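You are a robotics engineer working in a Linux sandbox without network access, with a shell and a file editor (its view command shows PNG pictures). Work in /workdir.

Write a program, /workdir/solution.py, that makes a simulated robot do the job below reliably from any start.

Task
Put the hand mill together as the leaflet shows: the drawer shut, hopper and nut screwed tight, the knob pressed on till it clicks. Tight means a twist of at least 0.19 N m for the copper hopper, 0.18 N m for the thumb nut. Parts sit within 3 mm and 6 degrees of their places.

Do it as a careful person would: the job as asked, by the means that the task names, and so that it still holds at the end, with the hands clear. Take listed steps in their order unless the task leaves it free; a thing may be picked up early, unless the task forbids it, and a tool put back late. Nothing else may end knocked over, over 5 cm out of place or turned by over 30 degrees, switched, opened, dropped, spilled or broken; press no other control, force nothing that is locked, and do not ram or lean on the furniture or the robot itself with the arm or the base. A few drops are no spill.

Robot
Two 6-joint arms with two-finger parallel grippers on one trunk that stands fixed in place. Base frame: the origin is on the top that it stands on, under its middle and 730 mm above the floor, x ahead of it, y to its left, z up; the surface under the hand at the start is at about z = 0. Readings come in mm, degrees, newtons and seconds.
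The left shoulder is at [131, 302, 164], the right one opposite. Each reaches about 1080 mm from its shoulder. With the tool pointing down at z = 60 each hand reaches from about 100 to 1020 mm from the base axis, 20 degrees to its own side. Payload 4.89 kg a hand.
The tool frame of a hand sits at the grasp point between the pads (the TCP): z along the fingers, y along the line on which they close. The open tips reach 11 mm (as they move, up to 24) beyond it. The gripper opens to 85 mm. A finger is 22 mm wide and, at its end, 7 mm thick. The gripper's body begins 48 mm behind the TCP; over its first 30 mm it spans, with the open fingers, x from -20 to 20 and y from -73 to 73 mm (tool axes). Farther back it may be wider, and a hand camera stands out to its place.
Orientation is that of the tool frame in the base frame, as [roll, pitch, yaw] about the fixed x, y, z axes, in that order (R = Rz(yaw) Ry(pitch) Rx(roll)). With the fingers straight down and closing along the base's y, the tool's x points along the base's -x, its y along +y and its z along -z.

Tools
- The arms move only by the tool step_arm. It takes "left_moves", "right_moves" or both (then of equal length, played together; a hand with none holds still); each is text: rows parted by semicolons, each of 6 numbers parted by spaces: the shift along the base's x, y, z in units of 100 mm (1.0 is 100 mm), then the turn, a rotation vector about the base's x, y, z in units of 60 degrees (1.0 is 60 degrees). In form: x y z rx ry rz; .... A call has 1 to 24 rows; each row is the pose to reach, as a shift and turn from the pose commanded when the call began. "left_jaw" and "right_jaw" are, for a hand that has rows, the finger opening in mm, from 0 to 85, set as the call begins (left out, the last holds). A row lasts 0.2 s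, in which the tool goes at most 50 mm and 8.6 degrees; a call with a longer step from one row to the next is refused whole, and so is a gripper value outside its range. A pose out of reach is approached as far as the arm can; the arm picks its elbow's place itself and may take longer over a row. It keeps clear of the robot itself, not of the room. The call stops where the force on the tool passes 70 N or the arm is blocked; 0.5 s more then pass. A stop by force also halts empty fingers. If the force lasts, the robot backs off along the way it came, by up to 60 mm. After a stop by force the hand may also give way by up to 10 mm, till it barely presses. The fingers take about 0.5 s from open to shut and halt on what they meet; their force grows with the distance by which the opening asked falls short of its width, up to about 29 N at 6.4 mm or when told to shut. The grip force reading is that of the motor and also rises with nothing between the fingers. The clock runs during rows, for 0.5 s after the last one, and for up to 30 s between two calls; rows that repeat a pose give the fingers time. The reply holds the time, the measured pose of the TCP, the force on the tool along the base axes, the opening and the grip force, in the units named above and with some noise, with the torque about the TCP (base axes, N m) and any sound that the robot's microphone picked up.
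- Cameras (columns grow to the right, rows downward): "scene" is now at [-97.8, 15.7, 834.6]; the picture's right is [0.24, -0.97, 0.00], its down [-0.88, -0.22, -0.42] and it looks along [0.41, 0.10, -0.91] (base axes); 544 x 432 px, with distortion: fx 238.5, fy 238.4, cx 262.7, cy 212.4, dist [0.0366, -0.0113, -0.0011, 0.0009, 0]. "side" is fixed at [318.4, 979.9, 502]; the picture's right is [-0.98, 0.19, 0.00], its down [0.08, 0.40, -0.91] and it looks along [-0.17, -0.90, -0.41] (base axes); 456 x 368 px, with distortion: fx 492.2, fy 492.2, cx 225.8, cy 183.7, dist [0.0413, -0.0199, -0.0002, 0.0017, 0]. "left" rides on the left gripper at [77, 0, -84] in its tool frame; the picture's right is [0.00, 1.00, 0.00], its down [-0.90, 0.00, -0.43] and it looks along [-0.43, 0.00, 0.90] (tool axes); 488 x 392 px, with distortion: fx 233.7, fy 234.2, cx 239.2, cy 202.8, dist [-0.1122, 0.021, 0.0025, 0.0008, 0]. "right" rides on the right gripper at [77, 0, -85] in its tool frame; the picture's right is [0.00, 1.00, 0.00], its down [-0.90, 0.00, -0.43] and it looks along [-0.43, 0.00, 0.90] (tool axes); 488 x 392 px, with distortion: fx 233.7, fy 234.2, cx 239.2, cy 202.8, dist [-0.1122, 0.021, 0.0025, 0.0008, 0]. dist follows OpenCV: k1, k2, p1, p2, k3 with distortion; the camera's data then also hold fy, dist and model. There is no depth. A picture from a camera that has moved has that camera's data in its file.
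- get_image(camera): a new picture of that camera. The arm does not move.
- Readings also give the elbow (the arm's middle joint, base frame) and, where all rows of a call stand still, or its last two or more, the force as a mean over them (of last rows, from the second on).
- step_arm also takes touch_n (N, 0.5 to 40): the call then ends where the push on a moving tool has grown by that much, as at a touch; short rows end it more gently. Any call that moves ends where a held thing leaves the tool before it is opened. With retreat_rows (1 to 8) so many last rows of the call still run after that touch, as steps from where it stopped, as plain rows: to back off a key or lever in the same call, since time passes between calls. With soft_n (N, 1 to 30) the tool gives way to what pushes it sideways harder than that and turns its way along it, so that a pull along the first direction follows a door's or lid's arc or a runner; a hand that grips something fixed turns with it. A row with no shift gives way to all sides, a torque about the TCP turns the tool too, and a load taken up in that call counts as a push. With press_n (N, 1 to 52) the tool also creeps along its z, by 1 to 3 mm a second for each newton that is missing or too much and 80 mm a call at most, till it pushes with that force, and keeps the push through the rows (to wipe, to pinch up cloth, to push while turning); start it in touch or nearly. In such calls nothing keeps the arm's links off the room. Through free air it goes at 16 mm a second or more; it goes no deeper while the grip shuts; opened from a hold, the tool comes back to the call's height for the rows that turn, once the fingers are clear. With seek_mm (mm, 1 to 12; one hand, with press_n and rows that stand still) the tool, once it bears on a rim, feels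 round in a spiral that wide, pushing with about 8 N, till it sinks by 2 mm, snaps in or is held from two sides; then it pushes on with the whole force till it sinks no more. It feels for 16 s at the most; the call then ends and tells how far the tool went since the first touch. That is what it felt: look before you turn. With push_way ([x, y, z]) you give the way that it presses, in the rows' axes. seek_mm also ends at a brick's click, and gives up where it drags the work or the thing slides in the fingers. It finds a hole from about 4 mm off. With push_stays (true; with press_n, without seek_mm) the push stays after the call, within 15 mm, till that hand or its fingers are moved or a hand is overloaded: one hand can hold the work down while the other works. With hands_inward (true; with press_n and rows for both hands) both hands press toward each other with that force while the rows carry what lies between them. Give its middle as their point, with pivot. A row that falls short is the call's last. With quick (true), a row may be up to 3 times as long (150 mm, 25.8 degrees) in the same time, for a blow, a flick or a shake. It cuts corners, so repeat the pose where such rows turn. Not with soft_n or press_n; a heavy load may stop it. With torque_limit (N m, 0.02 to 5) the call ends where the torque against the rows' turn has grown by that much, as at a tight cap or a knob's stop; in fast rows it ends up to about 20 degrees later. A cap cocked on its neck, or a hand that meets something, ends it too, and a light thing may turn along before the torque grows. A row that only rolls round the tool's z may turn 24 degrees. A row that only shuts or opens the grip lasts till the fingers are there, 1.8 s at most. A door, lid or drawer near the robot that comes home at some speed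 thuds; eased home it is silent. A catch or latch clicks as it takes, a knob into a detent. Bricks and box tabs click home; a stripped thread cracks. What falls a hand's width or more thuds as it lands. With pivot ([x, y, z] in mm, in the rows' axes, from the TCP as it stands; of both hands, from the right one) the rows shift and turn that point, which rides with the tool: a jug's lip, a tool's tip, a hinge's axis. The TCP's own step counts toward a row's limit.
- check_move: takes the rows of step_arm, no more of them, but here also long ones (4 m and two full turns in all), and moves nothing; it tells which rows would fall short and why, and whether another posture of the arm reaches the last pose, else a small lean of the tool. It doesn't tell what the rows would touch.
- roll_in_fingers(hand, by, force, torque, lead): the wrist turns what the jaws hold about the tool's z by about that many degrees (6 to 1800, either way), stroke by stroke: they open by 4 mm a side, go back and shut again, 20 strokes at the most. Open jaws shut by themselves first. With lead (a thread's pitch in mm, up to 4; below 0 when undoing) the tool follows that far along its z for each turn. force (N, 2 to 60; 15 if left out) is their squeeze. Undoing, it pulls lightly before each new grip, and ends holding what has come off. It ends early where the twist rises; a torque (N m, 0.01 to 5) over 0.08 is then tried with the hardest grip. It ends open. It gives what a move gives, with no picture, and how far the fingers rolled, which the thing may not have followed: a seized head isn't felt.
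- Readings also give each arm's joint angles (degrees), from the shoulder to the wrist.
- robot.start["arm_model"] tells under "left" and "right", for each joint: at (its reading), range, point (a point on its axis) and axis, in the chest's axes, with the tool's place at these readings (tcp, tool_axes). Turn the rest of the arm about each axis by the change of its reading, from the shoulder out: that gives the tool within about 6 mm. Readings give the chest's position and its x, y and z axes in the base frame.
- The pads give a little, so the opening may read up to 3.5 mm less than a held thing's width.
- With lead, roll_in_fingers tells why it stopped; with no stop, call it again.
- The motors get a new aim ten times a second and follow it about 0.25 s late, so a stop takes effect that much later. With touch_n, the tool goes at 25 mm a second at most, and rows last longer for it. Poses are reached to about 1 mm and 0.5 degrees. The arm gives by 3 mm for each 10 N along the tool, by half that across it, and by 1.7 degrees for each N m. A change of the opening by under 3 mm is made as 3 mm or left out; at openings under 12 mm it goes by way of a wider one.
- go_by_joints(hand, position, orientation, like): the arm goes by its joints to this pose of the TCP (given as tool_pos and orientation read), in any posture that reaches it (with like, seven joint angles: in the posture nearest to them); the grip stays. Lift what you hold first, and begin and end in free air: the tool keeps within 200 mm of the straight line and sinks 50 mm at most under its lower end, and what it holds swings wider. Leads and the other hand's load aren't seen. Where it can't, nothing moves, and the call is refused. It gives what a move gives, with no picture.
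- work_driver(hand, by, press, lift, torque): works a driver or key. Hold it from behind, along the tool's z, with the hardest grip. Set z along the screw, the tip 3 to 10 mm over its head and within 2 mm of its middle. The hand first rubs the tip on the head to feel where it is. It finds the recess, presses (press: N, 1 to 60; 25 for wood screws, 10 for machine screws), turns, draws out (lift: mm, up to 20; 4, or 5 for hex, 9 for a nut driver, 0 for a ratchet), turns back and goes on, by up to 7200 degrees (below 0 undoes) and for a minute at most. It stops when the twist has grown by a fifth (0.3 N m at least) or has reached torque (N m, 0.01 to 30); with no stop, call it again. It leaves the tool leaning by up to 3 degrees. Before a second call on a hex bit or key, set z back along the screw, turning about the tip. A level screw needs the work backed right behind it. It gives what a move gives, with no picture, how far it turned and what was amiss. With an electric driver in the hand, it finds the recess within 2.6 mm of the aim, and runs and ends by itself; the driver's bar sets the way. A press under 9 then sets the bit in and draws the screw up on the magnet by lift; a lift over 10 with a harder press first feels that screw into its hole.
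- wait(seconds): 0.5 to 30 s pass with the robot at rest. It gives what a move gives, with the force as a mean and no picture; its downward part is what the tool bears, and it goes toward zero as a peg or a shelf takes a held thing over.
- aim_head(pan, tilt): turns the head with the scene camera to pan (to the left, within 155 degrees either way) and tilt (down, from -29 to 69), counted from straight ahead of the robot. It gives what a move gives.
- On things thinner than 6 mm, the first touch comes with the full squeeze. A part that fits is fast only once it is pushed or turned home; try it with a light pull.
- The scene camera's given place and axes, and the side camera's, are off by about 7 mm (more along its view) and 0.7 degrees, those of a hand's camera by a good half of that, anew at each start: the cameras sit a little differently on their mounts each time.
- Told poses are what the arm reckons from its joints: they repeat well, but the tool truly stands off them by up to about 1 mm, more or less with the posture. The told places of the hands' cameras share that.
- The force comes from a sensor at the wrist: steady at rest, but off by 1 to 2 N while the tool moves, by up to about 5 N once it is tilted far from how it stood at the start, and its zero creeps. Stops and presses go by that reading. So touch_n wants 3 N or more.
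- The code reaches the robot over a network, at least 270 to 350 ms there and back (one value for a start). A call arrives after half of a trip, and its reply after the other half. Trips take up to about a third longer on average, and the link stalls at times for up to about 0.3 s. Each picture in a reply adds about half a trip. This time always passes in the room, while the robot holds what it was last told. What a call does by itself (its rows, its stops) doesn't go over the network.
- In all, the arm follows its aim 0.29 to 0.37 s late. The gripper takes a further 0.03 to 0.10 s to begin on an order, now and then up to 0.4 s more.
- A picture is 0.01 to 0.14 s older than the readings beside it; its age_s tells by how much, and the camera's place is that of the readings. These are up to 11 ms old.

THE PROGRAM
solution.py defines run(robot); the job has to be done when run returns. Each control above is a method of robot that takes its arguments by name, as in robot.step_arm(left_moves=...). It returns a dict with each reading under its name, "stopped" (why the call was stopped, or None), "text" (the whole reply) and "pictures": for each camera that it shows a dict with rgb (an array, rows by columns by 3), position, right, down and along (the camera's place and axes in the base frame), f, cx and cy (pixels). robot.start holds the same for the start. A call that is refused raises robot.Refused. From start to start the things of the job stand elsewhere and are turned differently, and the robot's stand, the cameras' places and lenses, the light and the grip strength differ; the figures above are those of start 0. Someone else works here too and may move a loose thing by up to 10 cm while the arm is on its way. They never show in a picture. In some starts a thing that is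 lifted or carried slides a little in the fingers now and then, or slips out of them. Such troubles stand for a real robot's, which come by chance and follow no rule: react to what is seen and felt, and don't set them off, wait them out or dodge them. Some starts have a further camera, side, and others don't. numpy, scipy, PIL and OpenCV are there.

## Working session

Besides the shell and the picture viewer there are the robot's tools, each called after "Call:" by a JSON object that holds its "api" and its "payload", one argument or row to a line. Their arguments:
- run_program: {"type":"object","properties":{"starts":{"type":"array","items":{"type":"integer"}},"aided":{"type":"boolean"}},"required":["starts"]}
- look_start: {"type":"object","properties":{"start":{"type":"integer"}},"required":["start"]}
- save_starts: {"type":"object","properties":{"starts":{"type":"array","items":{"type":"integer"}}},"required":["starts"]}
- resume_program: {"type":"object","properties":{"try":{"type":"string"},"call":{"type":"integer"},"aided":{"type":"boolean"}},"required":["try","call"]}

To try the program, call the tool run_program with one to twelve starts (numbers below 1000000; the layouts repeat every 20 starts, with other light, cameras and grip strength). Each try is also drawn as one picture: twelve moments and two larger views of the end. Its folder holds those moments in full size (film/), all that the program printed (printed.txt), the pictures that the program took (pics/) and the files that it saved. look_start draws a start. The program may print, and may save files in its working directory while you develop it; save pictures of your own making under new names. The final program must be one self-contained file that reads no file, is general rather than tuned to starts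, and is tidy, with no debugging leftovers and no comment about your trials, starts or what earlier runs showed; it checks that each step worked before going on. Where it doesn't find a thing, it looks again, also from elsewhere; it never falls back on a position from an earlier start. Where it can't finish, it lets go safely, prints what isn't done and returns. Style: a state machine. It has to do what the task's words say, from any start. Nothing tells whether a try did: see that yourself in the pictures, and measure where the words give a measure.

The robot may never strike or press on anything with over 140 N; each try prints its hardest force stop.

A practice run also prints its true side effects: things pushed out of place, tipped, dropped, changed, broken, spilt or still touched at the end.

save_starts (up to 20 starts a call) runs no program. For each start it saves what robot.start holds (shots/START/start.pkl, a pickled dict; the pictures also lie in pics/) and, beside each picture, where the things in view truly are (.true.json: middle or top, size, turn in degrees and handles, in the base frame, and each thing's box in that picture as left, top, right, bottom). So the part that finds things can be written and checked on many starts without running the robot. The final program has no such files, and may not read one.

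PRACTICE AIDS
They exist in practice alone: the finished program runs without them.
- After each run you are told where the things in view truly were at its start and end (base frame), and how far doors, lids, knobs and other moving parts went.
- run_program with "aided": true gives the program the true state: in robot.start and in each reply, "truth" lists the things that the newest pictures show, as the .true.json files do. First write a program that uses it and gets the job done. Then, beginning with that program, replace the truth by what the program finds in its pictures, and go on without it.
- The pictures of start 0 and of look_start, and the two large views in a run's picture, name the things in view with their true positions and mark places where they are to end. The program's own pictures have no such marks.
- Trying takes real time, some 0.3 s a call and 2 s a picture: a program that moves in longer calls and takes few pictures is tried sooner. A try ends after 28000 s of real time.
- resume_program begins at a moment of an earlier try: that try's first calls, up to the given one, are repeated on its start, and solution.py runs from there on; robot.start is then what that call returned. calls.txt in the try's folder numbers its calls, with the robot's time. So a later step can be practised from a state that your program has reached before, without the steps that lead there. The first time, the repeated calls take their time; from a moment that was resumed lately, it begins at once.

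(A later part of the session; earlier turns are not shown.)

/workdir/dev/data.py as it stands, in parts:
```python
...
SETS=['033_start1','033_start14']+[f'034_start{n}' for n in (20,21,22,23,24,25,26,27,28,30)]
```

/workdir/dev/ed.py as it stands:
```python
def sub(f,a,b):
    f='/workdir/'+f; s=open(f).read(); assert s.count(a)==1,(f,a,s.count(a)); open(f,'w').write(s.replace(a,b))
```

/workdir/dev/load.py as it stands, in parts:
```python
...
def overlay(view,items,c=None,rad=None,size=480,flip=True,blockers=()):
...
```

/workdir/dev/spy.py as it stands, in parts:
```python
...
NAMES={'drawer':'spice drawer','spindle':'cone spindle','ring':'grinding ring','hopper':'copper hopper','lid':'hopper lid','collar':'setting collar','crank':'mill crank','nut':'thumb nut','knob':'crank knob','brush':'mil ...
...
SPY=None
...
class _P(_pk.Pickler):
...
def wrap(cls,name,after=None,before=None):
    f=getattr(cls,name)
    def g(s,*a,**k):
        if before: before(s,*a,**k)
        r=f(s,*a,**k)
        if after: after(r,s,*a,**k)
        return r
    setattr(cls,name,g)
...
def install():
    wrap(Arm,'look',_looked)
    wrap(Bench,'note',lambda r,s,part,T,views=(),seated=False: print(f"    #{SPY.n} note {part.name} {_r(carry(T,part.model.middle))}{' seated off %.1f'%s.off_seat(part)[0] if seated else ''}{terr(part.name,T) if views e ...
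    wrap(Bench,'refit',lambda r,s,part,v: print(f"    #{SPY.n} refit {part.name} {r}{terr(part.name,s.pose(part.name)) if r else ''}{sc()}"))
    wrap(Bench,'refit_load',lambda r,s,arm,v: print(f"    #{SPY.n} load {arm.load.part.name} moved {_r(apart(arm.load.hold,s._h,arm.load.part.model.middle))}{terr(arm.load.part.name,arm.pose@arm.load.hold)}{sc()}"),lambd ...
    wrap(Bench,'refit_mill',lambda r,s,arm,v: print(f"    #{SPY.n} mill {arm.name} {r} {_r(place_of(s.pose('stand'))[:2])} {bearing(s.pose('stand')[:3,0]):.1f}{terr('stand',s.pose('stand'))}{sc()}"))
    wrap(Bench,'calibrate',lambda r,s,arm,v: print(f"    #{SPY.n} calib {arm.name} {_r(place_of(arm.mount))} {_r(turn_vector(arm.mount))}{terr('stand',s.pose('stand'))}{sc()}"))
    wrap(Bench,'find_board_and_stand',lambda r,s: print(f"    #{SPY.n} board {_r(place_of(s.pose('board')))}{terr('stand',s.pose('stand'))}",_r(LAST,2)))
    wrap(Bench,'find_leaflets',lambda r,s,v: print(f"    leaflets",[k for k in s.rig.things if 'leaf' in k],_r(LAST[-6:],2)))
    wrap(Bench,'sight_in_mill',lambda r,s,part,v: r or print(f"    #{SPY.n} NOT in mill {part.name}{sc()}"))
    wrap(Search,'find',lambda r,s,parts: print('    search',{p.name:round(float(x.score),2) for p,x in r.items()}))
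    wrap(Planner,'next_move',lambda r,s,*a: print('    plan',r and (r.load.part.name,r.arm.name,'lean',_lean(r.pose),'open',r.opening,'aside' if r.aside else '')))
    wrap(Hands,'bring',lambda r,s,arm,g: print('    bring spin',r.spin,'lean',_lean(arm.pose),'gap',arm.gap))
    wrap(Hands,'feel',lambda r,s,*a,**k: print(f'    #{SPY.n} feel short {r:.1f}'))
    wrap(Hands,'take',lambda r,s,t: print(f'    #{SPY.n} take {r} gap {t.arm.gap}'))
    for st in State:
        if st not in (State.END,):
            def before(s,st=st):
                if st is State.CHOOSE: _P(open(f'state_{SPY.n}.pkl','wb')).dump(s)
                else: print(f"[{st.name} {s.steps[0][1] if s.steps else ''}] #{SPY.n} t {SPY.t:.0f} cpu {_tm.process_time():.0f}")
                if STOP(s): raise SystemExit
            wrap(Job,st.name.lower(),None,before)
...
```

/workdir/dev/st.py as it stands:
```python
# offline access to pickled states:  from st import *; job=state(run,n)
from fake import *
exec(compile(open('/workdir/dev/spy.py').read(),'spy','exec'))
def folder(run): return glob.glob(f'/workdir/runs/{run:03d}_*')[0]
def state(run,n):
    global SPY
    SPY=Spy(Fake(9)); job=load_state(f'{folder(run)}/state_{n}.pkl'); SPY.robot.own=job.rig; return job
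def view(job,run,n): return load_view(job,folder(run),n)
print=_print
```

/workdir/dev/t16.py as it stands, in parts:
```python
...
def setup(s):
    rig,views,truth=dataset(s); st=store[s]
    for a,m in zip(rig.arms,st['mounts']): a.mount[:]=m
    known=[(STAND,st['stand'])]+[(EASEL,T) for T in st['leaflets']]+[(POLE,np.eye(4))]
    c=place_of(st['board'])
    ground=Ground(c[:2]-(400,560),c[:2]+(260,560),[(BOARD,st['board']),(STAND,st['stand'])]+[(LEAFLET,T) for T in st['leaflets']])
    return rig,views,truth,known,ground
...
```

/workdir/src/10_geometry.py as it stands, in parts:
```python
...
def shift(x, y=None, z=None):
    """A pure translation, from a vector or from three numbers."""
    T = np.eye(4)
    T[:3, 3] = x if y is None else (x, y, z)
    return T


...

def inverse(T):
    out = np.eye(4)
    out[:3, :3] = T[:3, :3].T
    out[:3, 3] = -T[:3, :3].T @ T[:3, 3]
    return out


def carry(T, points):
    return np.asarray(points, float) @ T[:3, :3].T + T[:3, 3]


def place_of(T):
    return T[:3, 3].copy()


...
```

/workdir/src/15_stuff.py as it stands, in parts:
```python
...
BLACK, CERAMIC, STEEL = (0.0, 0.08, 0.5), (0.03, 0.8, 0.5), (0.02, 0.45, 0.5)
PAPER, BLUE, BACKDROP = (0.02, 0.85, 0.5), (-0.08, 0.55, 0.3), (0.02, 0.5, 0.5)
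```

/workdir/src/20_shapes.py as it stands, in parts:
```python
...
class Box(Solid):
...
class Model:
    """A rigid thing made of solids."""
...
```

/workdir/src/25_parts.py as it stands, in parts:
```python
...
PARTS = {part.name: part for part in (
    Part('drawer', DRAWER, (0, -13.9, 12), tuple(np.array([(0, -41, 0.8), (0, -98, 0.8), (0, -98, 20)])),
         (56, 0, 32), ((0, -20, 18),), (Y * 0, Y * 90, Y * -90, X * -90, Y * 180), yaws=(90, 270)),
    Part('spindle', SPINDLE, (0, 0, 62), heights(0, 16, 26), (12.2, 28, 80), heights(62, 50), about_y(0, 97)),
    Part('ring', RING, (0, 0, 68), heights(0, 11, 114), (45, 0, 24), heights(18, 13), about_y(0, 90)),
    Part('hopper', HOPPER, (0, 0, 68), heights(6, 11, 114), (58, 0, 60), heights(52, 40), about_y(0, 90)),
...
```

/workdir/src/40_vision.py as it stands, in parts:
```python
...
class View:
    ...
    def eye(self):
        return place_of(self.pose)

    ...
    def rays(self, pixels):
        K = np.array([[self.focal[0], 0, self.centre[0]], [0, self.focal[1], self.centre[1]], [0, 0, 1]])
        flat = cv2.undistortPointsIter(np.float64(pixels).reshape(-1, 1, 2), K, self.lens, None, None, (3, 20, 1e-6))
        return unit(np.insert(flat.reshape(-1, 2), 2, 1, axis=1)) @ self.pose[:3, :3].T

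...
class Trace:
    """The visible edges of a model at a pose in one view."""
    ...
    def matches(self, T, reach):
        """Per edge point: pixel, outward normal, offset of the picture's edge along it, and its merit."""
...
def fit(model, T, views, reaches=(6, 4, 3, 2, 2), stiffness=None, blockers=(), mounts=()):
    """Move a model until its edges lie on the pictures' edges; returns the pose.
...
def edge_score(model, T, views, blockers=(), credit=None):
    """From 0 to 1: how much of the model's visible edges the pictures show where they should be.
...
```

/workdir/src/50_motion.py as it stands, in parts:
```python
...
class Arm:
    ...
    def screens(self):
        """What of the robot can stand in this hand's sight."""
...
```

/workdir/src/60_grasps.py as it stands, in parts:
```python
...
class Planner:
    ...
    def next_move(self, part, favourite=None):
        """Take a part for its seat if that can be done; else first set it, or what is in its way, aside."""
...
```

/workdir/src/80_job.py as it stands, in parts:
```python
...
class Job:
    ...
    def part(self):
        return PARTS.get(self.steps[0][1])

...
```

```bash
cd /workdir; cut -c1-260 runs/039_start9/log.txt | head -230
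```

```text
[TAKE drawer] #47 t 109 cpu 0
    plan ('drawer', 'left', 'lean', 0, 'open', 78, '')
    #50 refit drawer True err [-0.3, 0.1, -0.6] tilt 0/0 yaw -0.0 sc 0.80
      #53 step_arm left {'left_jaw': 0.0} at [234.6, 200.8, 37.8] F [0.4, 0.4, 0.0]: None | gap 55.9 grip 39.5
    #54 take True gap 55.9
[SET drawer] #54 t 126 cpu 1
    #60 load drawer moved [0.2, 0.3] err [-0.4, 0.2, 0.1] tilt 1/0 yaw -0.1 sc 0.57 0.57
    #60 mill left True [315.5, 50.0] -90.2 err [0.5, 0.0, -0.2] tilt 0/0 yaw -0.2 sc 0.54
    bring spin 0.0 lean 0 gap 55.9
    #70 feel short -2.3
    #70 note drawer [259.5, 50.2, 42.3] seated off 38.7
[CHECK drawer] #72 t 158 cpu 2
    #73 mill left True [314.8, 50.1] -90.1 err [-0.2, 0.1, -0.2] tilt 0/0 yaw -0.1 sc 0.71
    #73 note drawer [259.7, 50.6, 41.7] seated off 37.9 err [-0.3, 0.6, -0.3] tilt 0/0 yaw -0.3 sc 0.52 0.49
Done: put the drawer in
[SHUT drawer] #73 t 158 cpu 2
      #74 step_arm left {'left_jaw': 0.0} at [181.7, 50.7, 132.6] F [0.9, 0.2, 0.5]: None | gap 0.0 grip 31.0
    #75 mill left True [315.9, 49.8] -90.2 err [0.9, -0.1, -0.2] tilt 0/0 yaw -0.2 sc 0.80
    #75 note drawer [259.4, 50.6, 41.7] seated off 39.2 err [-0.6, 0.6, -0.3] tilt 0/0 yaw -0.4 sc 0.00 0.45
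      #81 step_arm left {'touch_n': 8} at [228.3, 50.5, 62.5] F [-0.7, 0.1, 0.7]: stopped in row 7 (left hand): the force on the tool changed by as much | 
    #81 feel short 0.1
    #82 note drawer [298.6, 49.9, 41.4] seated off 0.0
    #84 mill left True [315.0, 49.9] -90.1 err [0.0, -0.1, -0.2] tilt 0/0 yaw -0.1 sc 0.82
    #84 note drawer [296.8, 50.1, 41.4] seated off 1.0 err [-0.2, -0.9, -0.6] tilt 0/0 yaw -0.2 sc 0.31 0.31
Done: shut the drawer
[TAKE spindle] #84 t 177 cpu 3
    plan ('spindle', 'left', 'lean', 10, 'open', 34.2, '')
    #86 refit spindle True err [-0.8, 0.4, 0.0] tilt 0/0 sc 0.62
      #91 step_arm left {'left_jaw': 0.0} at [238.5, 335.2, 86.0] F [-0.3, 0.7, 0.8]: None | gap 12.9 grip 39.7
    #92 take True gap 12.9
[SET spindle] #92 t 193 cpu 4
    #97 load spindle moved [0.1, 0.3] err [-1.2, 0.8, -0.0] tilt 0/0 sc 0.67 0.69
    #97 mill left True [314.2, 50.4] -90.0 err [-0.8, 0.4, -0.2] tilt 0/0 yaw -0.0 sc 0.77
    bring spin 60.0 lean 10 gap 12.9
      #107 step_arm left {'touch_n': 4} at [316.1, 49.4, 147.9] F [0.9, 0.6, 0.9]: stopped in row 12 (left hand): the force on the tool changed by as muc | 
    #107 feel short 0.1
    #107 note spindle [314.2, 50.4, 129.1] seated off 0.2
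[CHECK spindle] #109 t 218 cpu 4
    #110 mill left True [314.3, 50.5] -90.0 err [-0.7, 0.5, -0.2] tilt 0/0 yaw -0.0 sc 0.71
    #110 note spindle [314.2, 50.5, 128.6] seated off 0.5 err [-0.8, 0.5, -0.4] tilt 0/0 sc 0.48 0.49
Done: put the spindle in
[TAKE ring] #110 t 218 cpu 4
    plan ('ring', 'left', 'lean', 30, 'open', 67, '')
    #112 refit ring True err [-0.9, 0.3, 0.0] tilt 0/0 sc 0.82
      #117 step_arm left {'left_jaw': 0.0} at [393.2, 336.1, 45.2] F [-0.8, 0.2, 0.4]: None | gap 44.9 grip 39.4
    #118 take True gap 44.9
[SET ring] #118 t 241 cpu 13
    #124 load ring moved [0.8, 0.1] err [-0.8, 0.3, 0.6] tilt 0/1 sc 0.78 0.81
    #124 mill left True [314.4, 50.5] -90.0 err [-0.6, 0.5, -0.2] tilt 0/0 yaw 0.0 sc 0.70
    bring spin 60.0 lean 30 gap 44.9
      #134 step_arm left {'touch_n': 4} at [322.7, 46.0, 113.5] F [1.1, 0.3, 0.7]: stopped in row 9 (left hand): the force on the tool changed by as much | 
    #134 feel short 0.5
    #134 note ring [314.5, 50.7, 92.5] seated off 0.5
[CHECK ring] #136 t 271 cpu 13
    #137 mill left True [314.2, 50.6] -90.0 err [-0.8, 0.6, -0.2] tilt 0/0 yaw 0.0 sc 0.72
    #137 note ring [314.3, 50.7, 94.4] seated off 2.4 err [-0.7, 0.7, 2.4] tilt 0/0 sc 0.86 0.85
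Done: put the ring in
[TAKE hopper] #137 t 271 cpu 13
    plan ('hopper', 'left', 'lean', 0, 'open', 80, '')
    #139 refit hopper True err [-0.6, 0.2, 0.0] tilt 0/0 sc 0.70
      #144 step_arm left {'left_jaw': 0.0} at [379.0, 200.6, 71.4] F [0.4, 0.9, 0.6]: None | gap 58.0 grip 40.3
    #145 take True gap 58.0
[SET hopper] #145 t 286 cpu 14
    #151 load hopper moved [2.1, 0.7] err [0.3, 0.5, -1.6] tilt 1/0 sc 0.60 0.68
    #151 mill left True [314.5, 50.8] -90.0 err [-0.5, 0.8, -0.2] tilt 0/0 yaw -0.0 sc 0.75
    bring spin 45.0 lean 0 gap 58.0
      #162 step_arm left {'touch_n': 4} at [313.9, 51.2, 145.8] F [0.7, 0.6, -2.6]: stopped in row 5 (left hand): the force on the tool changed by as much | 
    #162 feel short -0.8
    #162 note hopper [314.5, 50.5, 115.2] seated off 5.2
[CHECK hopper] #164 t 315 cpu 15
    #165 mill left True [314.4, 50.8] -90.0 err [-0.6, 0.8, -0.2] tilt 0/0 yaw 0.0 sc 0.69
    #165 note hopper [314.4, 50.5, 115.6] seated off 5.6 err [-0.6, 0.5, -0.4] tilt 0/0 sc 0.60 0.62
Done: put the hopper in
[SCREW hopper] #165 t 315 cpu 15
    #167 mill left True [314.1, 50.8] -90.0 err [-0.9, 0.8, -0.2] tilt 0/0 yaw 0.0 sc 0.69
    #167 note hopper [314.2, 50.5, 115.6] seated off 5.7 err [-0.8, 0.5, -0.4] tilt 0/0 sc 0.68 0.68
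      #172 roll_in_fingers left {'by': 750, 'lead': 2, 'torque': 0.26} at [315.1, 50.1, 141.7] F [-0.3, 0.8, 0.0]: None | fingers rolled: 750.0 / strokes: 6
      #173 roll_in_fingers left {'by': 750, 'lead': 2, 'torque': 0.26} at [315.2, 50.4, 140.4] F [0.4, 0.4, 0.7]: the twist at the wrist rose to the torque asked for | fingers rolled: 314.0 / strokes: 5 / stopped: the twist at the wrist rose to the torque aske
    #173 note hopper [314.1, 50.8, 110.0] seated off 0.0
    #176 mill left True [314.1, 51.2] -90.0 err [-0.9, 1.2, -0.2] tilt 0/0 yaw 0.0 sc 0.69
    #176 note hopper [314.1, 51.2, 109.9] seated off 0.3 err [-0.9, 1.2, -0.1] tilt 1/0 sc 0.63 0.63
Done: screw the hopper tight
[TAKE lid] #176 t 415 cpu 16
    plan ('lid', 'right', 'lean', 0, 'open', 79.6, '')
    #179 refit lid True err [-1.2, 1.5, -0.1] tilt 0/0 sc 0.82
      #184 step_arm right {'right_jaw': 0.0} at [357.7, -135.3, 40.1] F [0.4, -0.1, 0.1]: None | gap 57.3 grip 40.5
    #185 take True gap 57.3
[SET lid] #185 t 435 cpu 17
    #191 load lid moved [4.7, 4.9] err [-1.4, -2.0, 3.6] tilt 5/0 sc 0.32 0.42
    #191 mill right True [313.8, 51.9] -89.9 err [-1.2, 1.9, -0.2] tilt 0/0 yaw 0.1 sc 0.73
Hitch: there is no way to set the lid down
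[RECOVER lid] #191 t 442 cpu 18
    #197 load lid moved [0.6, 0.0] err [-1.6, -2.4, 3.6] tilt 0/5 sc 0.52 0.53
    bring spin None lean -5 gap 55.9
      #202 step_arm right {'touch_n': 4} at [318.1, 252.9, 41.8] F [0.3, -0.6, 0.4]: stopped in row 3 (right hand): the force on the tool changed by as muc | 
    #202 feel short 6.0
    #202 note lid [317.9, 252.7, 26.9]
[FIND lid] #204 t 462 cpu 18
    search {'lid': 0.81}
    #212 note lid [317.6, 253.6, 20.9] err [-0.4, 0.6, -0.1] tilt 0/0 sc 0.82 0.81
[TAKE lid] #212 t 483 cpu 19
    plan ('lid', 'left', 'lean', 0, 'open', 79.6, '')
    #214 refit lid True err [-0.6, 0.5, -0.1] tilt 0/0 sc 0.84
      #217 step_arm left {'left_jaw': 0.0} at [317.4, 253.6, 40.3] F [-0.1, 0.5, 0.7]: None | gap 57.3 grip 40.0
    #218 take True gap 57.3
[SET lid] #218 t 499 cpu 21
    #224 load lid moved [0.2, 0.5] err [-1.0, 1.1, -0.4] tilt 1/0 sc 0.62 0.66
    #224 mill left True [314.2, 51.1] -89.9 err [-0.8, 1.1, -0.2] tilt 0/0 yaw 0.1 sc 0.70
    bring spin 45.0 lean 0 gap 57.3
      #236 step_arm left {'touch_n': 4} at [314.1, 50.9, 162.9] F [-0.3, 0.8, 0.5]: stopped in row 17 (left hand): the force on the tool changed by as muc | 
    #236 feel short 0.6
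    #236 note lid [314.1, 50.9, 143.5] seated off 0.7
[CHECK lid] #238 t 532 cpu 21
    #239 mill left True [314.1, 51.2] -89.9 err [-0.9, 1.2, -0.2] tilt 0/0 yaw 0.1 sc 0.75
    #239 note lid [314.0, 51.0, 143.1] seated off 0.3 err [-1.0, 1.0, 0.1] tilt 0/0 sc 0.53 0.54
Done: put the lid in
[TAKE collar] #239 t 532 cpu 21
    plan ('collar', 'right', 'lean', 10, 'open', 53.8, '')
    #242 refit collar True err [-1.1, 1.9, -0.3] tilt 0/0 sc 0.81
      #247 step_arm right {'right_jaw': 0.0} at [189.6, -235.2, 39.2] F [0.7, 0.0, 0.4]: None | gap 31.3 grip 39.3
    #248 take True gap 31.3
[SET collar] #248 t 552 cpu 23
    #254 load collar moved [0.1, 0.0] err [0.0, 0.7, -0.5] tilt 0/0 sc 0.23 0.28
    #254 mill right True [313.6, 52.0] -89.9 err [-1.4, 2.0, -0.2] tilt 0/0 yaw 0.1 sc 0.75
    bring spin 135.0 lean 10 gap 31.3
      #265 step_arm right {'touch_n': 4} at [316.9, 55.0, 198.2] F [0.8, -0.7, 1.2]: stopped in row 13 (right hand): the force on the tool changed by as mu | 
    #265 feel short 17.0
      #266 step_arm right {'press_n': 10, 'seek_mm': 3, 'push_way': [np.float64(-1.2910015916543426e-06), np.float64(6.43426744172303e-06), np.float64(-0.9999999999784668)]} at [317.7, 54.4, 180.7] F [1.1, -0.2, 1.6]: stopped in row 3 (right hand): it sank and
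    #267 feel short -0.6
    #267 note collar [315.0, 51.5, 158.1] seated off 1.7
[CHECK collar] #269 t 585 cpu 23
    #270 mill right True [313.6, 52.3] -89.9 err [-1.4, 2.3, -0.2] tilt 0/0 yaw 0.1 sc 0.72
    #270 note collar [313.5, 52.4, 159.7] seated off 1.0 err [-0.5, 1.4, 0.7] tilt 0/0 sc 0.62 0.31
Done: put the collar in
[TAKE crank] #270 t 585 cpu 23
    plan ('crank', 'right', 'lean', 10, 'open', 44, '')
    #272 refit crank True err [-1.0, 1.9, -0.5] tilt 0/0 yaw -0.1 sc 0.72
      #277 step_arm right {'right_jaw': 0.0} at [294.6, -79.4, 40.3] F [0.2, 0.0, -0.1]: None | gap 22.1 grip 39.8
    #278 take True gap 22.1
[SET crank] #278 t 601 cpu 26
    #285 load crank moved [3.2, 2.1] err [-0.4, -1.1, -0.0] tilt 2/4 yaw -0.8 sc 0.28 0.36
    #285 mill right True [314.1, 53.0] -89.9 err [-0.9, 3.0, -0.2] tilt 0/0 yaw 0.1 sc 0.80
    #292 load crank moved [0.0, 0.0] err [-0.0, -0.8, -0.4] tilt 0/6 yaw 0.3 sc 0.38 0.39
    #292 mill right True [314.2, 52.9] -89.9 err [-0.8, 2.8, -0.2] tilt 0/0 yaw 0.1 sc 0.81
    bring spin 149.89345288711712 lean 8 gap 22.1
      #303 step_arm right {'touch_n': 4} at [312.4, 49.3, 200.4] F [-0.5, -1.2, 0.6]: stopped in row 15 (right hand): the force on the tool changed by as mu | 
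    #303 feel short 4.4
    #305 feel short -1.5
    #307 note crank [333.0, 86.0, 172.4] seated off 1.6
[CHECK crank] #309 t 649 cpu 27
    #310 mill right True [314.0, 52.7] -89.9 err [-1.0, 1.7, -0.2] tilt 0/0 yaw 0.1 sc 0.74
    #310 note crank [330.8, 84.2, 171.0] seated off 3.7 err [-1.2, 0.2, -1.0] tilt 0/6 yaw 0.4 sc 0.39 0.37 0.47
The crank sits 4 mm off its seat and is set in anew.
[TAKE crank] #310 t 649 cpu 28
    plan None
Hitch: no hand can take the crank
[RECOVER crank] #317 t 697 cpu 62
[FIND crank] #317 t 697 cpu 62
    #318 mill left True [314.1, 51.0] -89.9 err [-0.9, -0.1, -0.2] tilt 0/0 yaw 0.1 sc 0.30 0.01 0.65
    #318 note crank [330.9, 84.8, 170.3] seated off 1.6 err [-1.1, 0.8, -1.7] tilt 7/6 yaw 1.0 sc 0.47 0.45
[CHECK crank] #318 t 697 cpu 63
    #319 mill left True [314.1, 50.9] -90.0 err [-0.9, -0.1, -0.2] tilt 0/0 yaw 0.0 sc 0.70
    #319 note crank [330.8, 84.9, 169.8] seated off 1.4 err [-1.2, 0.9, -2.2] tilt 7/6 yaw 0.9 sc 0.46 0.45 0.47
Done: put the crank in
[TAKE nut] #319 t 697 cpu 64
    plan ('nut', 'right', 'lean', 0, 'open', 40, '')
    #326 note nut [271.1, -257.2, 20.2] err [-0.9, 1.8, -0.8] tilt 0/0 sc 0.54 0.68 0.63
[TAKE nut] #326 t 727 cpu 66
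    plan ('nut', 'right', 'lean', 0, 'open', 40, '')
    #328 refit nut True err [-1.0, 1.7, -0.8] tilt 0/0 sc 0.63
      #333 step_arm right {'right_jaw': 0.0} at [271.5, -257.5, 39.1] F [0.4, -0.6, 0.3]: None | gap 25.5 grip 39.4
    #334 take True gap 25.5
[SET nut] #334 t 746 cpu 68
    #340 load nut moved [0.0, 0.0] err [-0.3, -0.8, 0.7] tilt 0/0 sc 0.17 0.20
    #340 mill right True [313.7, 51.9] -89.9 err [-1.3, 0.9, -0.2] tilt 0/0 yaw 0.1 sc 0.76
    bring spin 135.0 lean 0 gap 25.5
      #351 step_arm right {'touch_n': 4} at [313.7, 51.0, 205.9] F [0.9, -0.5, 0.3]: stopped in row 7 (right hand): the force on the tool changed by as muc | 
    #351 feel short 0.9
    #351 note nut [313.6, 50.8, 187.6] seated off 7.0
[CHECK nut] #353 t 773 cpu 68
    #354 mill right True [313.6, 52.2] -89.9 err [-1.4, 1.2, -0.2] tilt 0/0 yaw 0.1 sc 0.73
    #354 note nut [313.5, 52.3, 184.8] seated off 4.1 err [-0.5, 1.3, -2.2] tilt 0/0 sc 0.35 0.27
Done: put the nut in
[TIGHTEN nut] #354 t 773 cpu 68
    #357 mill left True [314.2, 51.0] -89.9 err [-0.8, 0.0, -0.2] tilt 0/0 yaw 0.1 sc 0.66
    #357 note crank [330.6, 83.5, 171.3] seated off 3.4 err [-1.4, -1.5, 0.3] tilt 7/7 yaw -0.1 sc 0.34 0.28 0.36
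    #364 mill right True [313.5, 52.1] -89.8 err [-1.5, 1.1, -0.2] tilt 0/0 yaw 0.2 sc 0.74
    #364 note nut [313.5, 52.2, 185.0] seated off 4.2 err [-0.5, 1.2, -2.0] tilt 0/0 sc 0.28 0.28
      #369 roll_in_fingers right {'by': 1200, 'lead': 1, 'torque': 0.25} at [316.0, 51.0, 199.4] F [0.5, 0.6, -0.6]: None | fingers rolled: 1050.0 / strokes: 7
      #370 roll_in_fingers right {'by': 1200, 'lead': 1, 'torque': 0.25} at [314.3, 50.4, 197.1] F [1.1, 0.0, -0.3]: None | fingers rolled: 900.0 / strokes: 6
    #370 note nut [313.5, 52.2, 180.8] seated off 0.0
    #376 mill left True [314.3, 50.9] -89.9 err [-0.7, -0.1, -0.2] tilt 0/0 yaw 0.1 sc 0.62
    #376 note nut [314.3, 51.0, 180.7] seated off 0.2 err [-0.7, -0.0, -1.3] tilt 0/0 sc 0.49 0.49
[TIGHTEN nut] #376 t 938 cpu 70
    #378 mill left True [313.6, 50.7] -87.9 err [-1.5, -0.9, -0.2] tilt 0/0 yaw 2.1 sc 0.52
    #378 note crank [333.2, 84.3, 175.4] seated off 1.4 err [-0.8, 0.3, 2.4] tilt 0/2 yaw 0.1 sc 0.32 0.29 0.11
    #385 mill right True [314.3, 52.8] -90.1 err [-0.9, 1.8, 0.0] tilt 0/0 yaw -0.1 sc 0.58
    #385 note nut [314.2, 52.9, 179.2] seated off 2.7 err [-0.8, 1.9, -2.8] tilt 0/0 sc 0.23 0.25
      #390 roll_in_fingers right {'by': 1200, 'lead': 1, 'torque': 0.25} at [314.1, 51.4, 200.2] F [0.4, 0.3, -0.4]: the twist at the wrist rose to the torque asked for | fingers rolled: 231.0 / strokes: 4 / stopped: the twist at the wrist rose to the torque a
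    #390 note nut [314.3, 52.8, 183.4] seated off 1.5
    #396 mill left True [315.1, 53.0] -91.6 err [-0.3, 2.5, 0.5] tilt 0/0 yaw -1.6 sc 0.33
    #396 note nut [315.2, 53.1, 181.7] seated off 2.6 err [1.2, 2.1, 0.7] tilt 0/0 sc 0.50 0.49
[TIGHTEN nut] #396 t 997 cpu 72
    #398 mill left True [315.5, 53.5] -89.1 err [-0.7, 2.2, 2.1] tilt 0/0 yaw 0.9 sc 0.30
    #398 NOT in mill crank sc 0.10 0.03 0.11
Hitch: the crank is not to be seen in the mill
[RECOVER nut] #398 t 999 cpu 73
[TIGHTEN nut] #398 t 999 cpu 73
    #400 mill left True [321.5, 54.4] -89.9 err [2.7, 3.4, 7.3] tilt 0/0 yaw 0.1 sc 0.27
    #400 NOT in mill crank sc 0.03 0.03 0.05
Hitch: the crank is not to be seen in the mill
[RECOVER nut] #400 t 1002 cpu 74
[TIGHTEN nut] #400 t 1002 cpu 74
Hitch: the mill is not to be seen
[RECOVER nut] #409 t 1026 cpu 76
[TIGHTEN nut] #409 t 1026 cpu 76
Hitch: step_arm was refused: row 6 steps farther than a row can; nothing moved
[RECOVER nut] #410 t 1026 cpu 76
[TIGHTEN nut] #410 t 1026 cpu 76
Hitch: step_arm was refused: row 6 steps farther than a row can; nothing moved
[RECOVER nut] #411 t 1026 cpu 76
[TIGHTEN nut] #411 t 1026 cpu 76
Hitch: step_arm was refused: row 6 steps farther than a row can; nothing moved
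[RECOVER nut] #412 t 1026 cpu 76
[TIGHTEN nut] #412 t 1026 cpu 76
Hitch: step_arm was refused: row 6 steps farther than a row can; nothing moved
[RECOVER nut] #413 t 1026 cpu 77
[TIGHTEN nut] #413 t 1026 cpu 77
Hitch: step_arm was refused: row 6 steps farther than a row can; nothing moved
[RECOVER nut] #414 t 1026 cpu 77
```

```bash
cd /workdir; python3 - <<'EOF'
import sys; sys.path.insert(0,'dev')
from ed import sub
sub('src/10_geometry.py','''def inverse(T):
    out = np.eye(4)
    out[:3, :3] = T[:3, :3].T
    out[:3, 3] = -T[:3, :3].T @ T[:3, 3]
    return out
''','''def inverse(T):
    return np.linalg.inv(T)
''')
sub('dev/spy.py',"    wrap(Bench,'refit_mill'","    wrap(Bench,'refit_load',None,lambda s,arm,v: _P(open(f'load_{SPY.n}.pkl','wb')).dump((arm.load,arm.pose,arm.gap,SPY.truth.get(NAMES[arm.load.part.name]))))\n    wrap(Bench,'refit_mill'")
EOF
cd dev; python3 - <<'EOF'
from st import *
ims=[]
for n0,n,name in ((84,97,'spindle'),(110,124,'ring'),(137,151,'hopper'),(176,191,'lid'),(239,254,'collar'),(319,340,'nut')):
    job=state(39,n0 if name!='nut' else 326); p=PARTS[name]; tk=job.planner.next_move(p); v=view(job,39,n)
    arm=job.rig.arms[v.arm=='right']; H=v.screens[0 if v.arm=='left' else 2][1]; T=H@tk.load.hold
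    ims.append(overlay(v,[(p.model,T)],size=420,rad=max(p.model.radius*1.2,30)))
cv2.imwrite('/tmp/a.png',np.vstack([np.hstack(ims[:3]),np.hstack(ims[3:])]))
EOF
```

```text
(no output)
```

View /tmp/a.png

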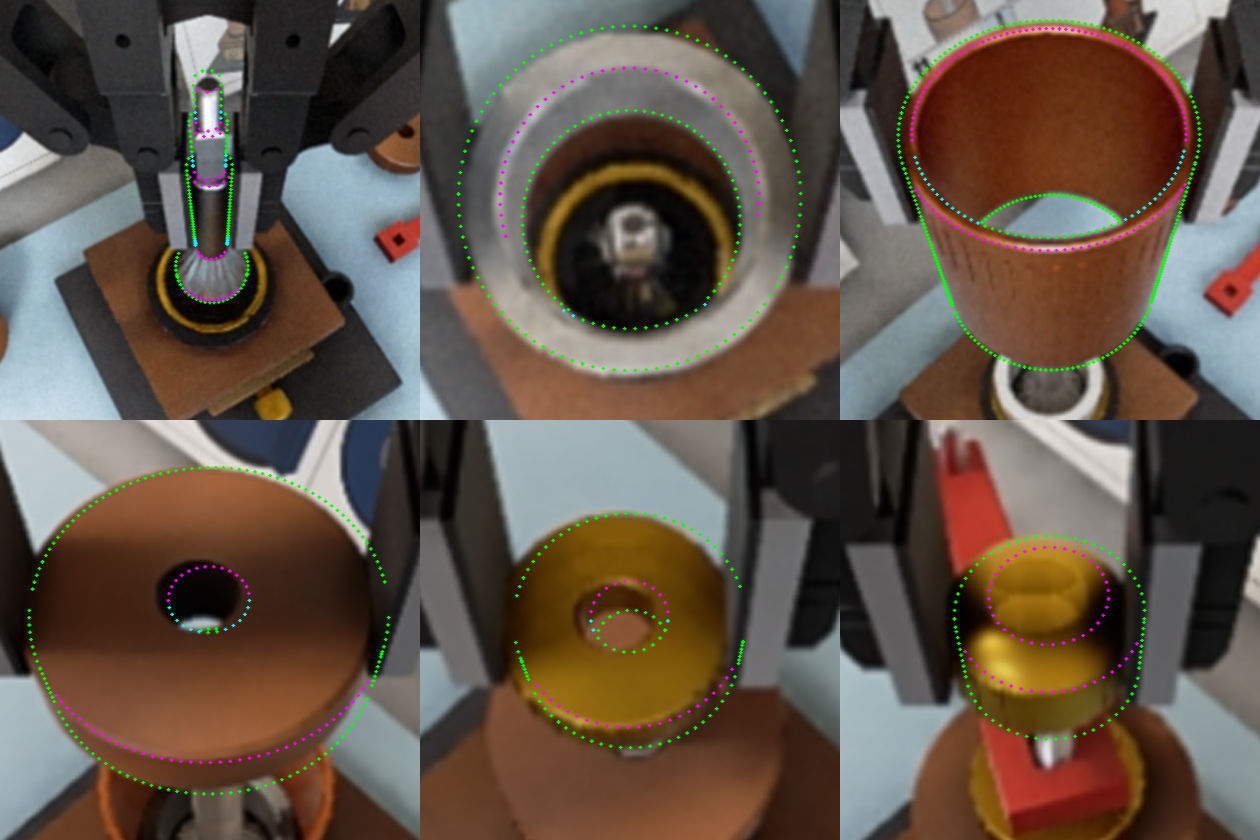

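```bash
cd /workdir/dev; python3 - <<'EOF'
from st import *
job=state(39,319); ims=[]
def ov(v,size=620):
    g,H=v.screens[0 if v.arm=='left' else 2]; scr,v.screens=v.screens,[]
    o=overlay(v,[(g,H)],c=carry(H,(0,0,-15)),rad=62,size=size); v.screens=scr; return o
for run,n in ((37,3),(37,4),(39,75),(39,254)):
    v=view(job,run,n); print(v.arm); ims.append(ov(v))
cv2.imwrite('/tmp/a.png',np.vstack([np.hstack(ims[:2]),np.hstack(ims[2:])]))
EOF
```

```text
left
right
left
right
```

View /tmp/a.png

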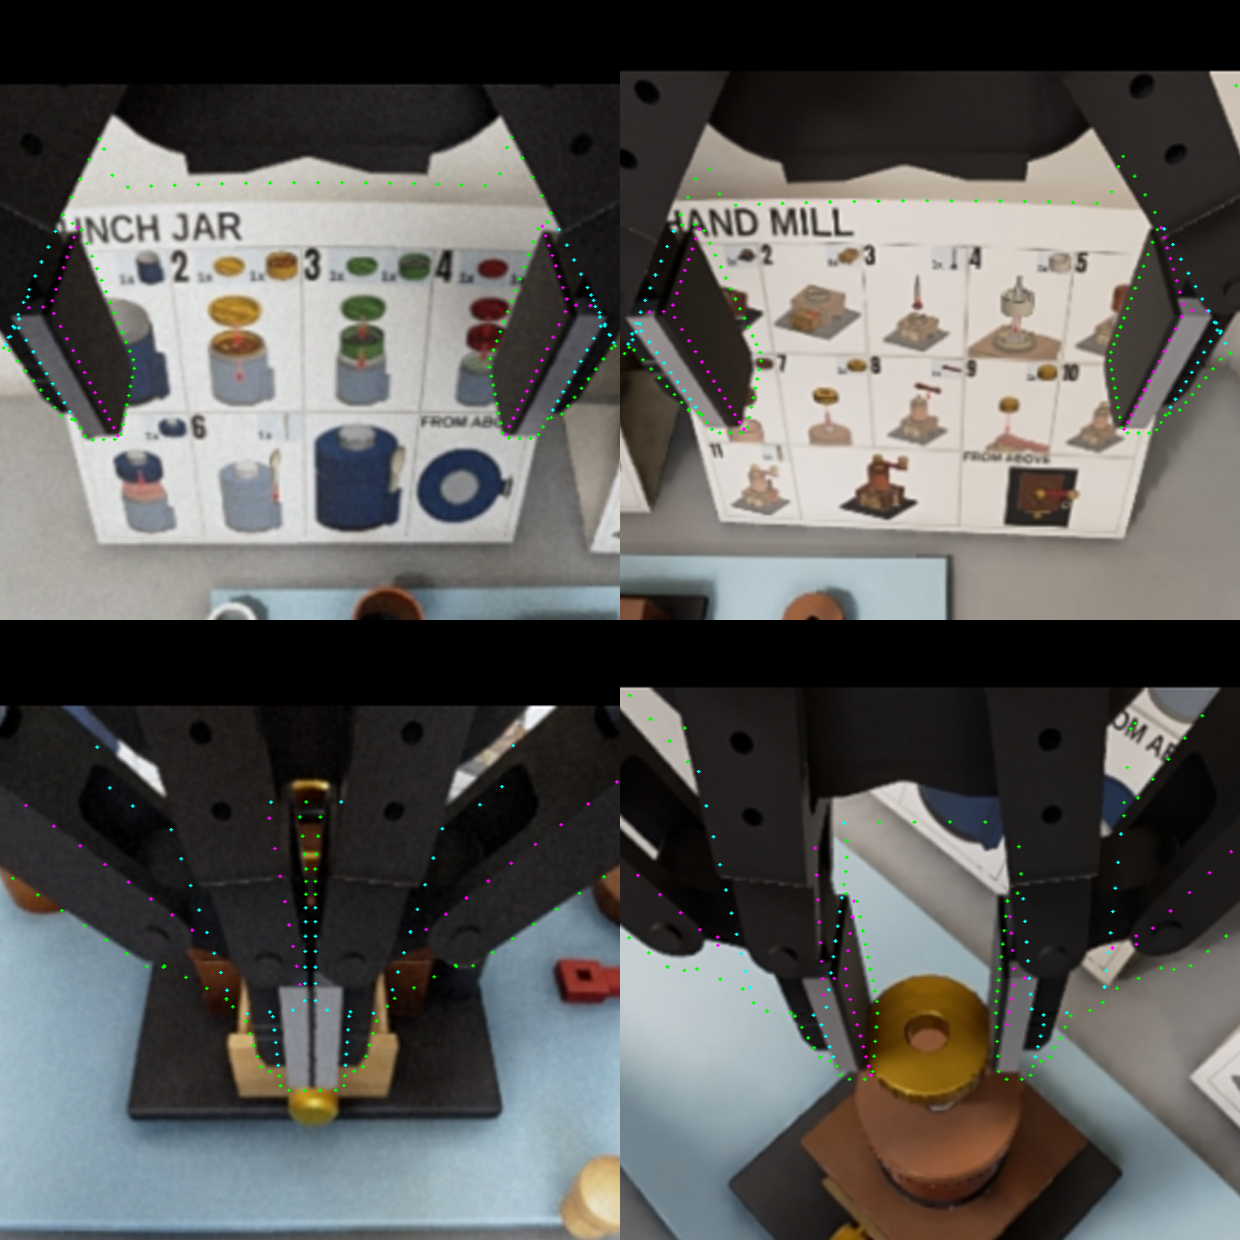

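```bash
cd /workdir/dev; cat data.py; cat > t23.py <<'EOF'
from t16 import *
exec(open('sf.py').read().split('\n',1)[1])
GREY=(0.0,0.45,0.5)
def build(y0=42.6,y1=43.6,y2=50,w=11,z0=-27,z1=10.6):
    return Model(*[Box(st,(-w,w),sorted((s*a,s*b)),(z0,z1)) for s in (-1,1) for st,a,b in ((BLACK,y0,y1),(GREY,y1,y2))])
m=build(); ims=[]; out=[]
for s in SETS:
    rig,views,truth,known,ground=setup(s)
    for k,arm in enumerate(rig.arms):
        vs=[v for v in views if v.mount is arm.mount][:8]
        for v in vs:
            H=v.screens[2*k][1]; v.told=inverse(H)@v.told; v.screens=[]
        T=fit(m,np.eye(4),vs,(6,4,3,2,2),np.diag([1e-3]*3+[1e4,1e4,1e4]))
        print(s,arm.name,place_of(T),'%.2f'%edge_score(m,T,vs)); out.append(place_of(T))
        if len(ims)<4: ims.append(overlay(vs[0],[(m,T)],c=np.array([0,46.,-8]),rad=25,size=500))
print(np.mean(out,0),np.std(out,0))
cv2.imwrite('/tmp/a.png',np.vstack([np.hstack(ims[:2]),np.hstack(ims[2:])]))
EOF
python3 t23.py
```

```text
from fake import *
def dataset(path):
    """returns rig, views(list with .tag,.cam), truth"""
    shots=pickle.load(open(glob.glob(f'/workdir/runs/{path}')[0]+'/shots.pkl','rb'))
    rig=Rig(Fake(9)); views=[]
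    for p in shots:
        arm=[a for a in rig.arms if a.name==p['cam']][0]
        put(arm,p['T'],p['gap']); put(rig.other(arm),p['oT'],p['ogap'])
        rig.robot.get_image=lambda camera,p=p: dict(pictures={camera:p},text='')
        v=arm.look(); v.tag=p['tag']; v.cam=p['cam']; v.arm=arm; v.pic=p; views.append(v)
    return rig,views,shots[-1]['truth']
SETS=['033_start1','033_start14']+[f'034_start{n}' for n in (20,21,22,23,24,25,26,27,28,30)]
033_start1 left [ 0.21  0.48 -0.28] 0.52
033_start1 right [ 0.84 -0.62 -0.33] 0.51
033_start14 left [1.17 0.92 0.3 ] 0.50
033_start14 right [-0.36  0.38  0.37] 0.47
034_start20 left [ 0.34 -0.19 -0.12] 0.51
034_start20 right [ 1.29 -0.76  0.38] 0.45
034_start21 left [ 0.87 -0.34  0.31] 0.47
034_start21 right [ 1.89 -0.11 -0.41] 0.42
034_start22 left [ 1.15 -0.12 -0.44] 0.50
034_start22 right [ 0.51  1.43 -0.05] 0.46
034_start23 left [1.   0.28 0.01] 0.49
034_start23 right [ 0.04 -0.26  0.74] 0.40
034_start24 left [ 0.63  0.53 -0.01] 0.47
034_start24 right [-0.19 -0.4   0.12] 0.45
034_start25 left [0.51 0.23 0.09] 0.50
034_start25 right [ 1.12 -0.75  0.4 ] 0.41
034_start26 left [ 0.27  0.45 -0.05] 0.51
034_start26 right [ 0.08 -0.9   0.16] 0.41
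034_start27 left [0.69 0.64 0.32] 0.50
034_start27 right [ 1.06 -1.35 -0.18] 0.37
034_start28 left [ 1.17  0.75 -0.05] 0.45
034_start28 right [-0.72  0.5   0.56] 0.39
034_start30 left [-0.03 -0.59 -0.52] 0.49
034_start30 right [1.4  0.46 0.2 ] 0.43
[0.62 0.03 0.06] [0.62 0.65 0.32]
```

View /tmp/a.png

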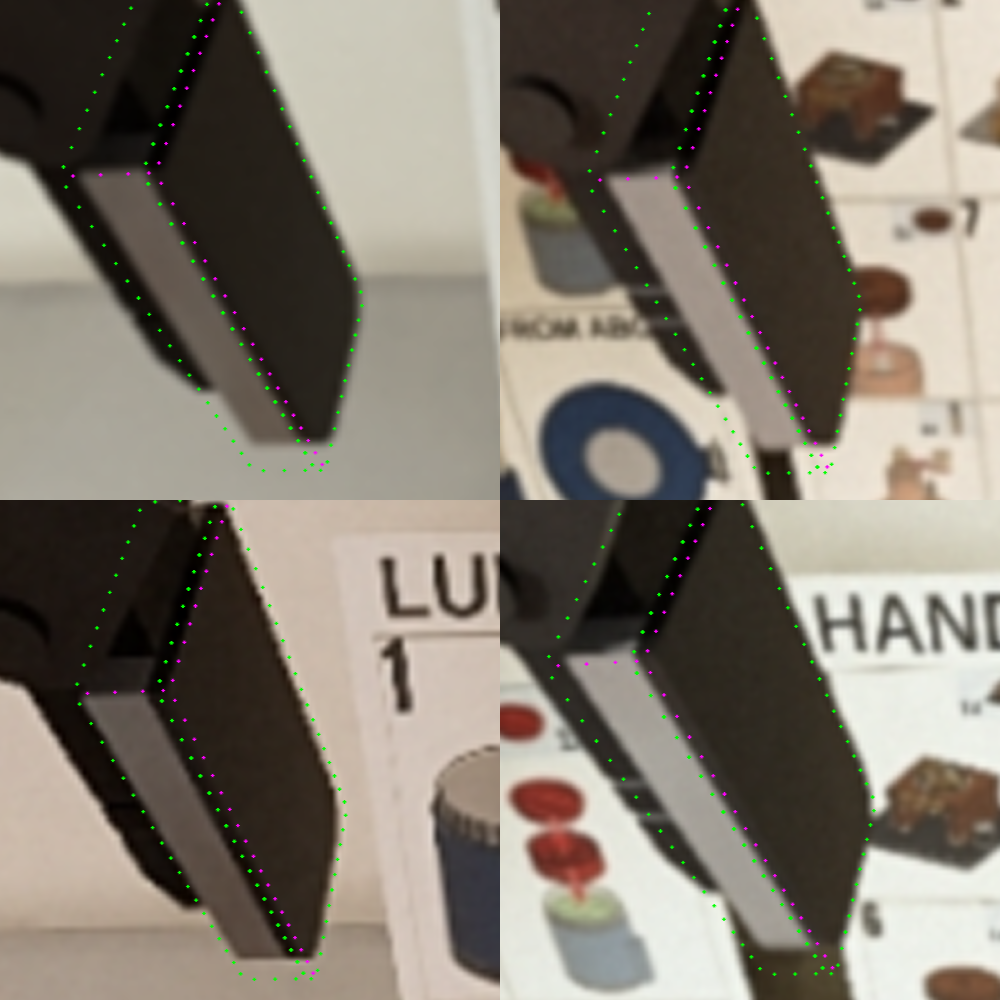

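```bash
cd /workdir/dev; cat > t23.py <<'EOF'
from t16 import *
from scipy.optimize import least_squares
def build(y1=44,y2=49,z0=-27,z1=8):
    return Model(*[Box(PAPER,(10.95,11),sorted((s*y1,s*y2)),(z0,z1)) for s in (-1,1)])
cams=[]
for s in SETS:
    rig,views,truth,known,ground=setup(s)
    for k,arm in enumerate(rig.arms):
        vs=[v for v in views if v.mount is arm.mount][:4]
        for v in vs:
            H=v.screens[2*k][1]; v.told=inverse(H)@v.told; v.screens=[]
        cams.append(vs)
par=np.array([44,49,-27,8.])
for it in range(4):
    m=build(*par); D=[];Ts=[];S=[]
    for vs in cams:
        T=fit(m,np.eye(4),vs,(5,3,2),np.diag([1e-3]*3+[1e4,1e4,1e4])); Ts.append(place_of(T)); S.append(edge_score(m,T,vs))
        for v in vs:
            t=Trace(v,m,T); px,n,off,mer=t.matches(T,3); q=px+n*off[:,None]
            r=v.rays(q); P=v.eye+r*((11-v.eye[0])/r[:,0])[:,None]
            for p,P0,tg,w in zip(P,t.points,t.tangents,mer):
                if w>0.4:
                    if abs(tg[2])>.5: D.append((0 if abs(P0[1])<46.5 else 1,abs(p[1]),np.sign(p[1])))
                    elif abs(tg[1])>.5: D.append((2 if P0[2]<-10 else 3,p[2],np.sign(p[1])))
    D=np.array(D); par=np.array([np.mean([np.median(D[(D[:,0]==k)&(D[:,2]==sg),1]) for sg in (-1,1)]) for k in range(4)])
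    print(par,np.mean(Ts,0),np.std(Ts,0),np.min(S),np.mean(S))
ims=[overlay(vs[0],[(m,shift(t))],c=np.array([0,46.,-8]),rad=25,size=400) for vs,t in list(zip(cams,Ts))[:6]]
cv2.imwrite('/tmp/a.png',np.vstack([np.hstack(ims[:3]),np.hstack(ims[3:])]))
EOF
python3 t23.py
```

```text
[ 44.01  49.3  -26.49   8.08] [ 0.32 -0.04  0.32] [0.67 0.72 0.36] 0.49512744786437723 0.6202538216699629
[ 43.99  49.33 -26.48   7.84] [ 0.12 -0.04  0.02] [0.67 0.72 0.39] 0.5042814044432525 0.6224922150688333
[ 43.99  49.33 -26.49   7.72] [ 0.13 -0.04  0.04] [0.67 0.71 0.43] 0.5053572413750268 0.6264223297470508
[ 44.    49.34 -26.49   7.71] [ 0.13 -0.03  0.04] [0.67 0.72 0.38] 0.5061993689123516 0.6285698927010245
```

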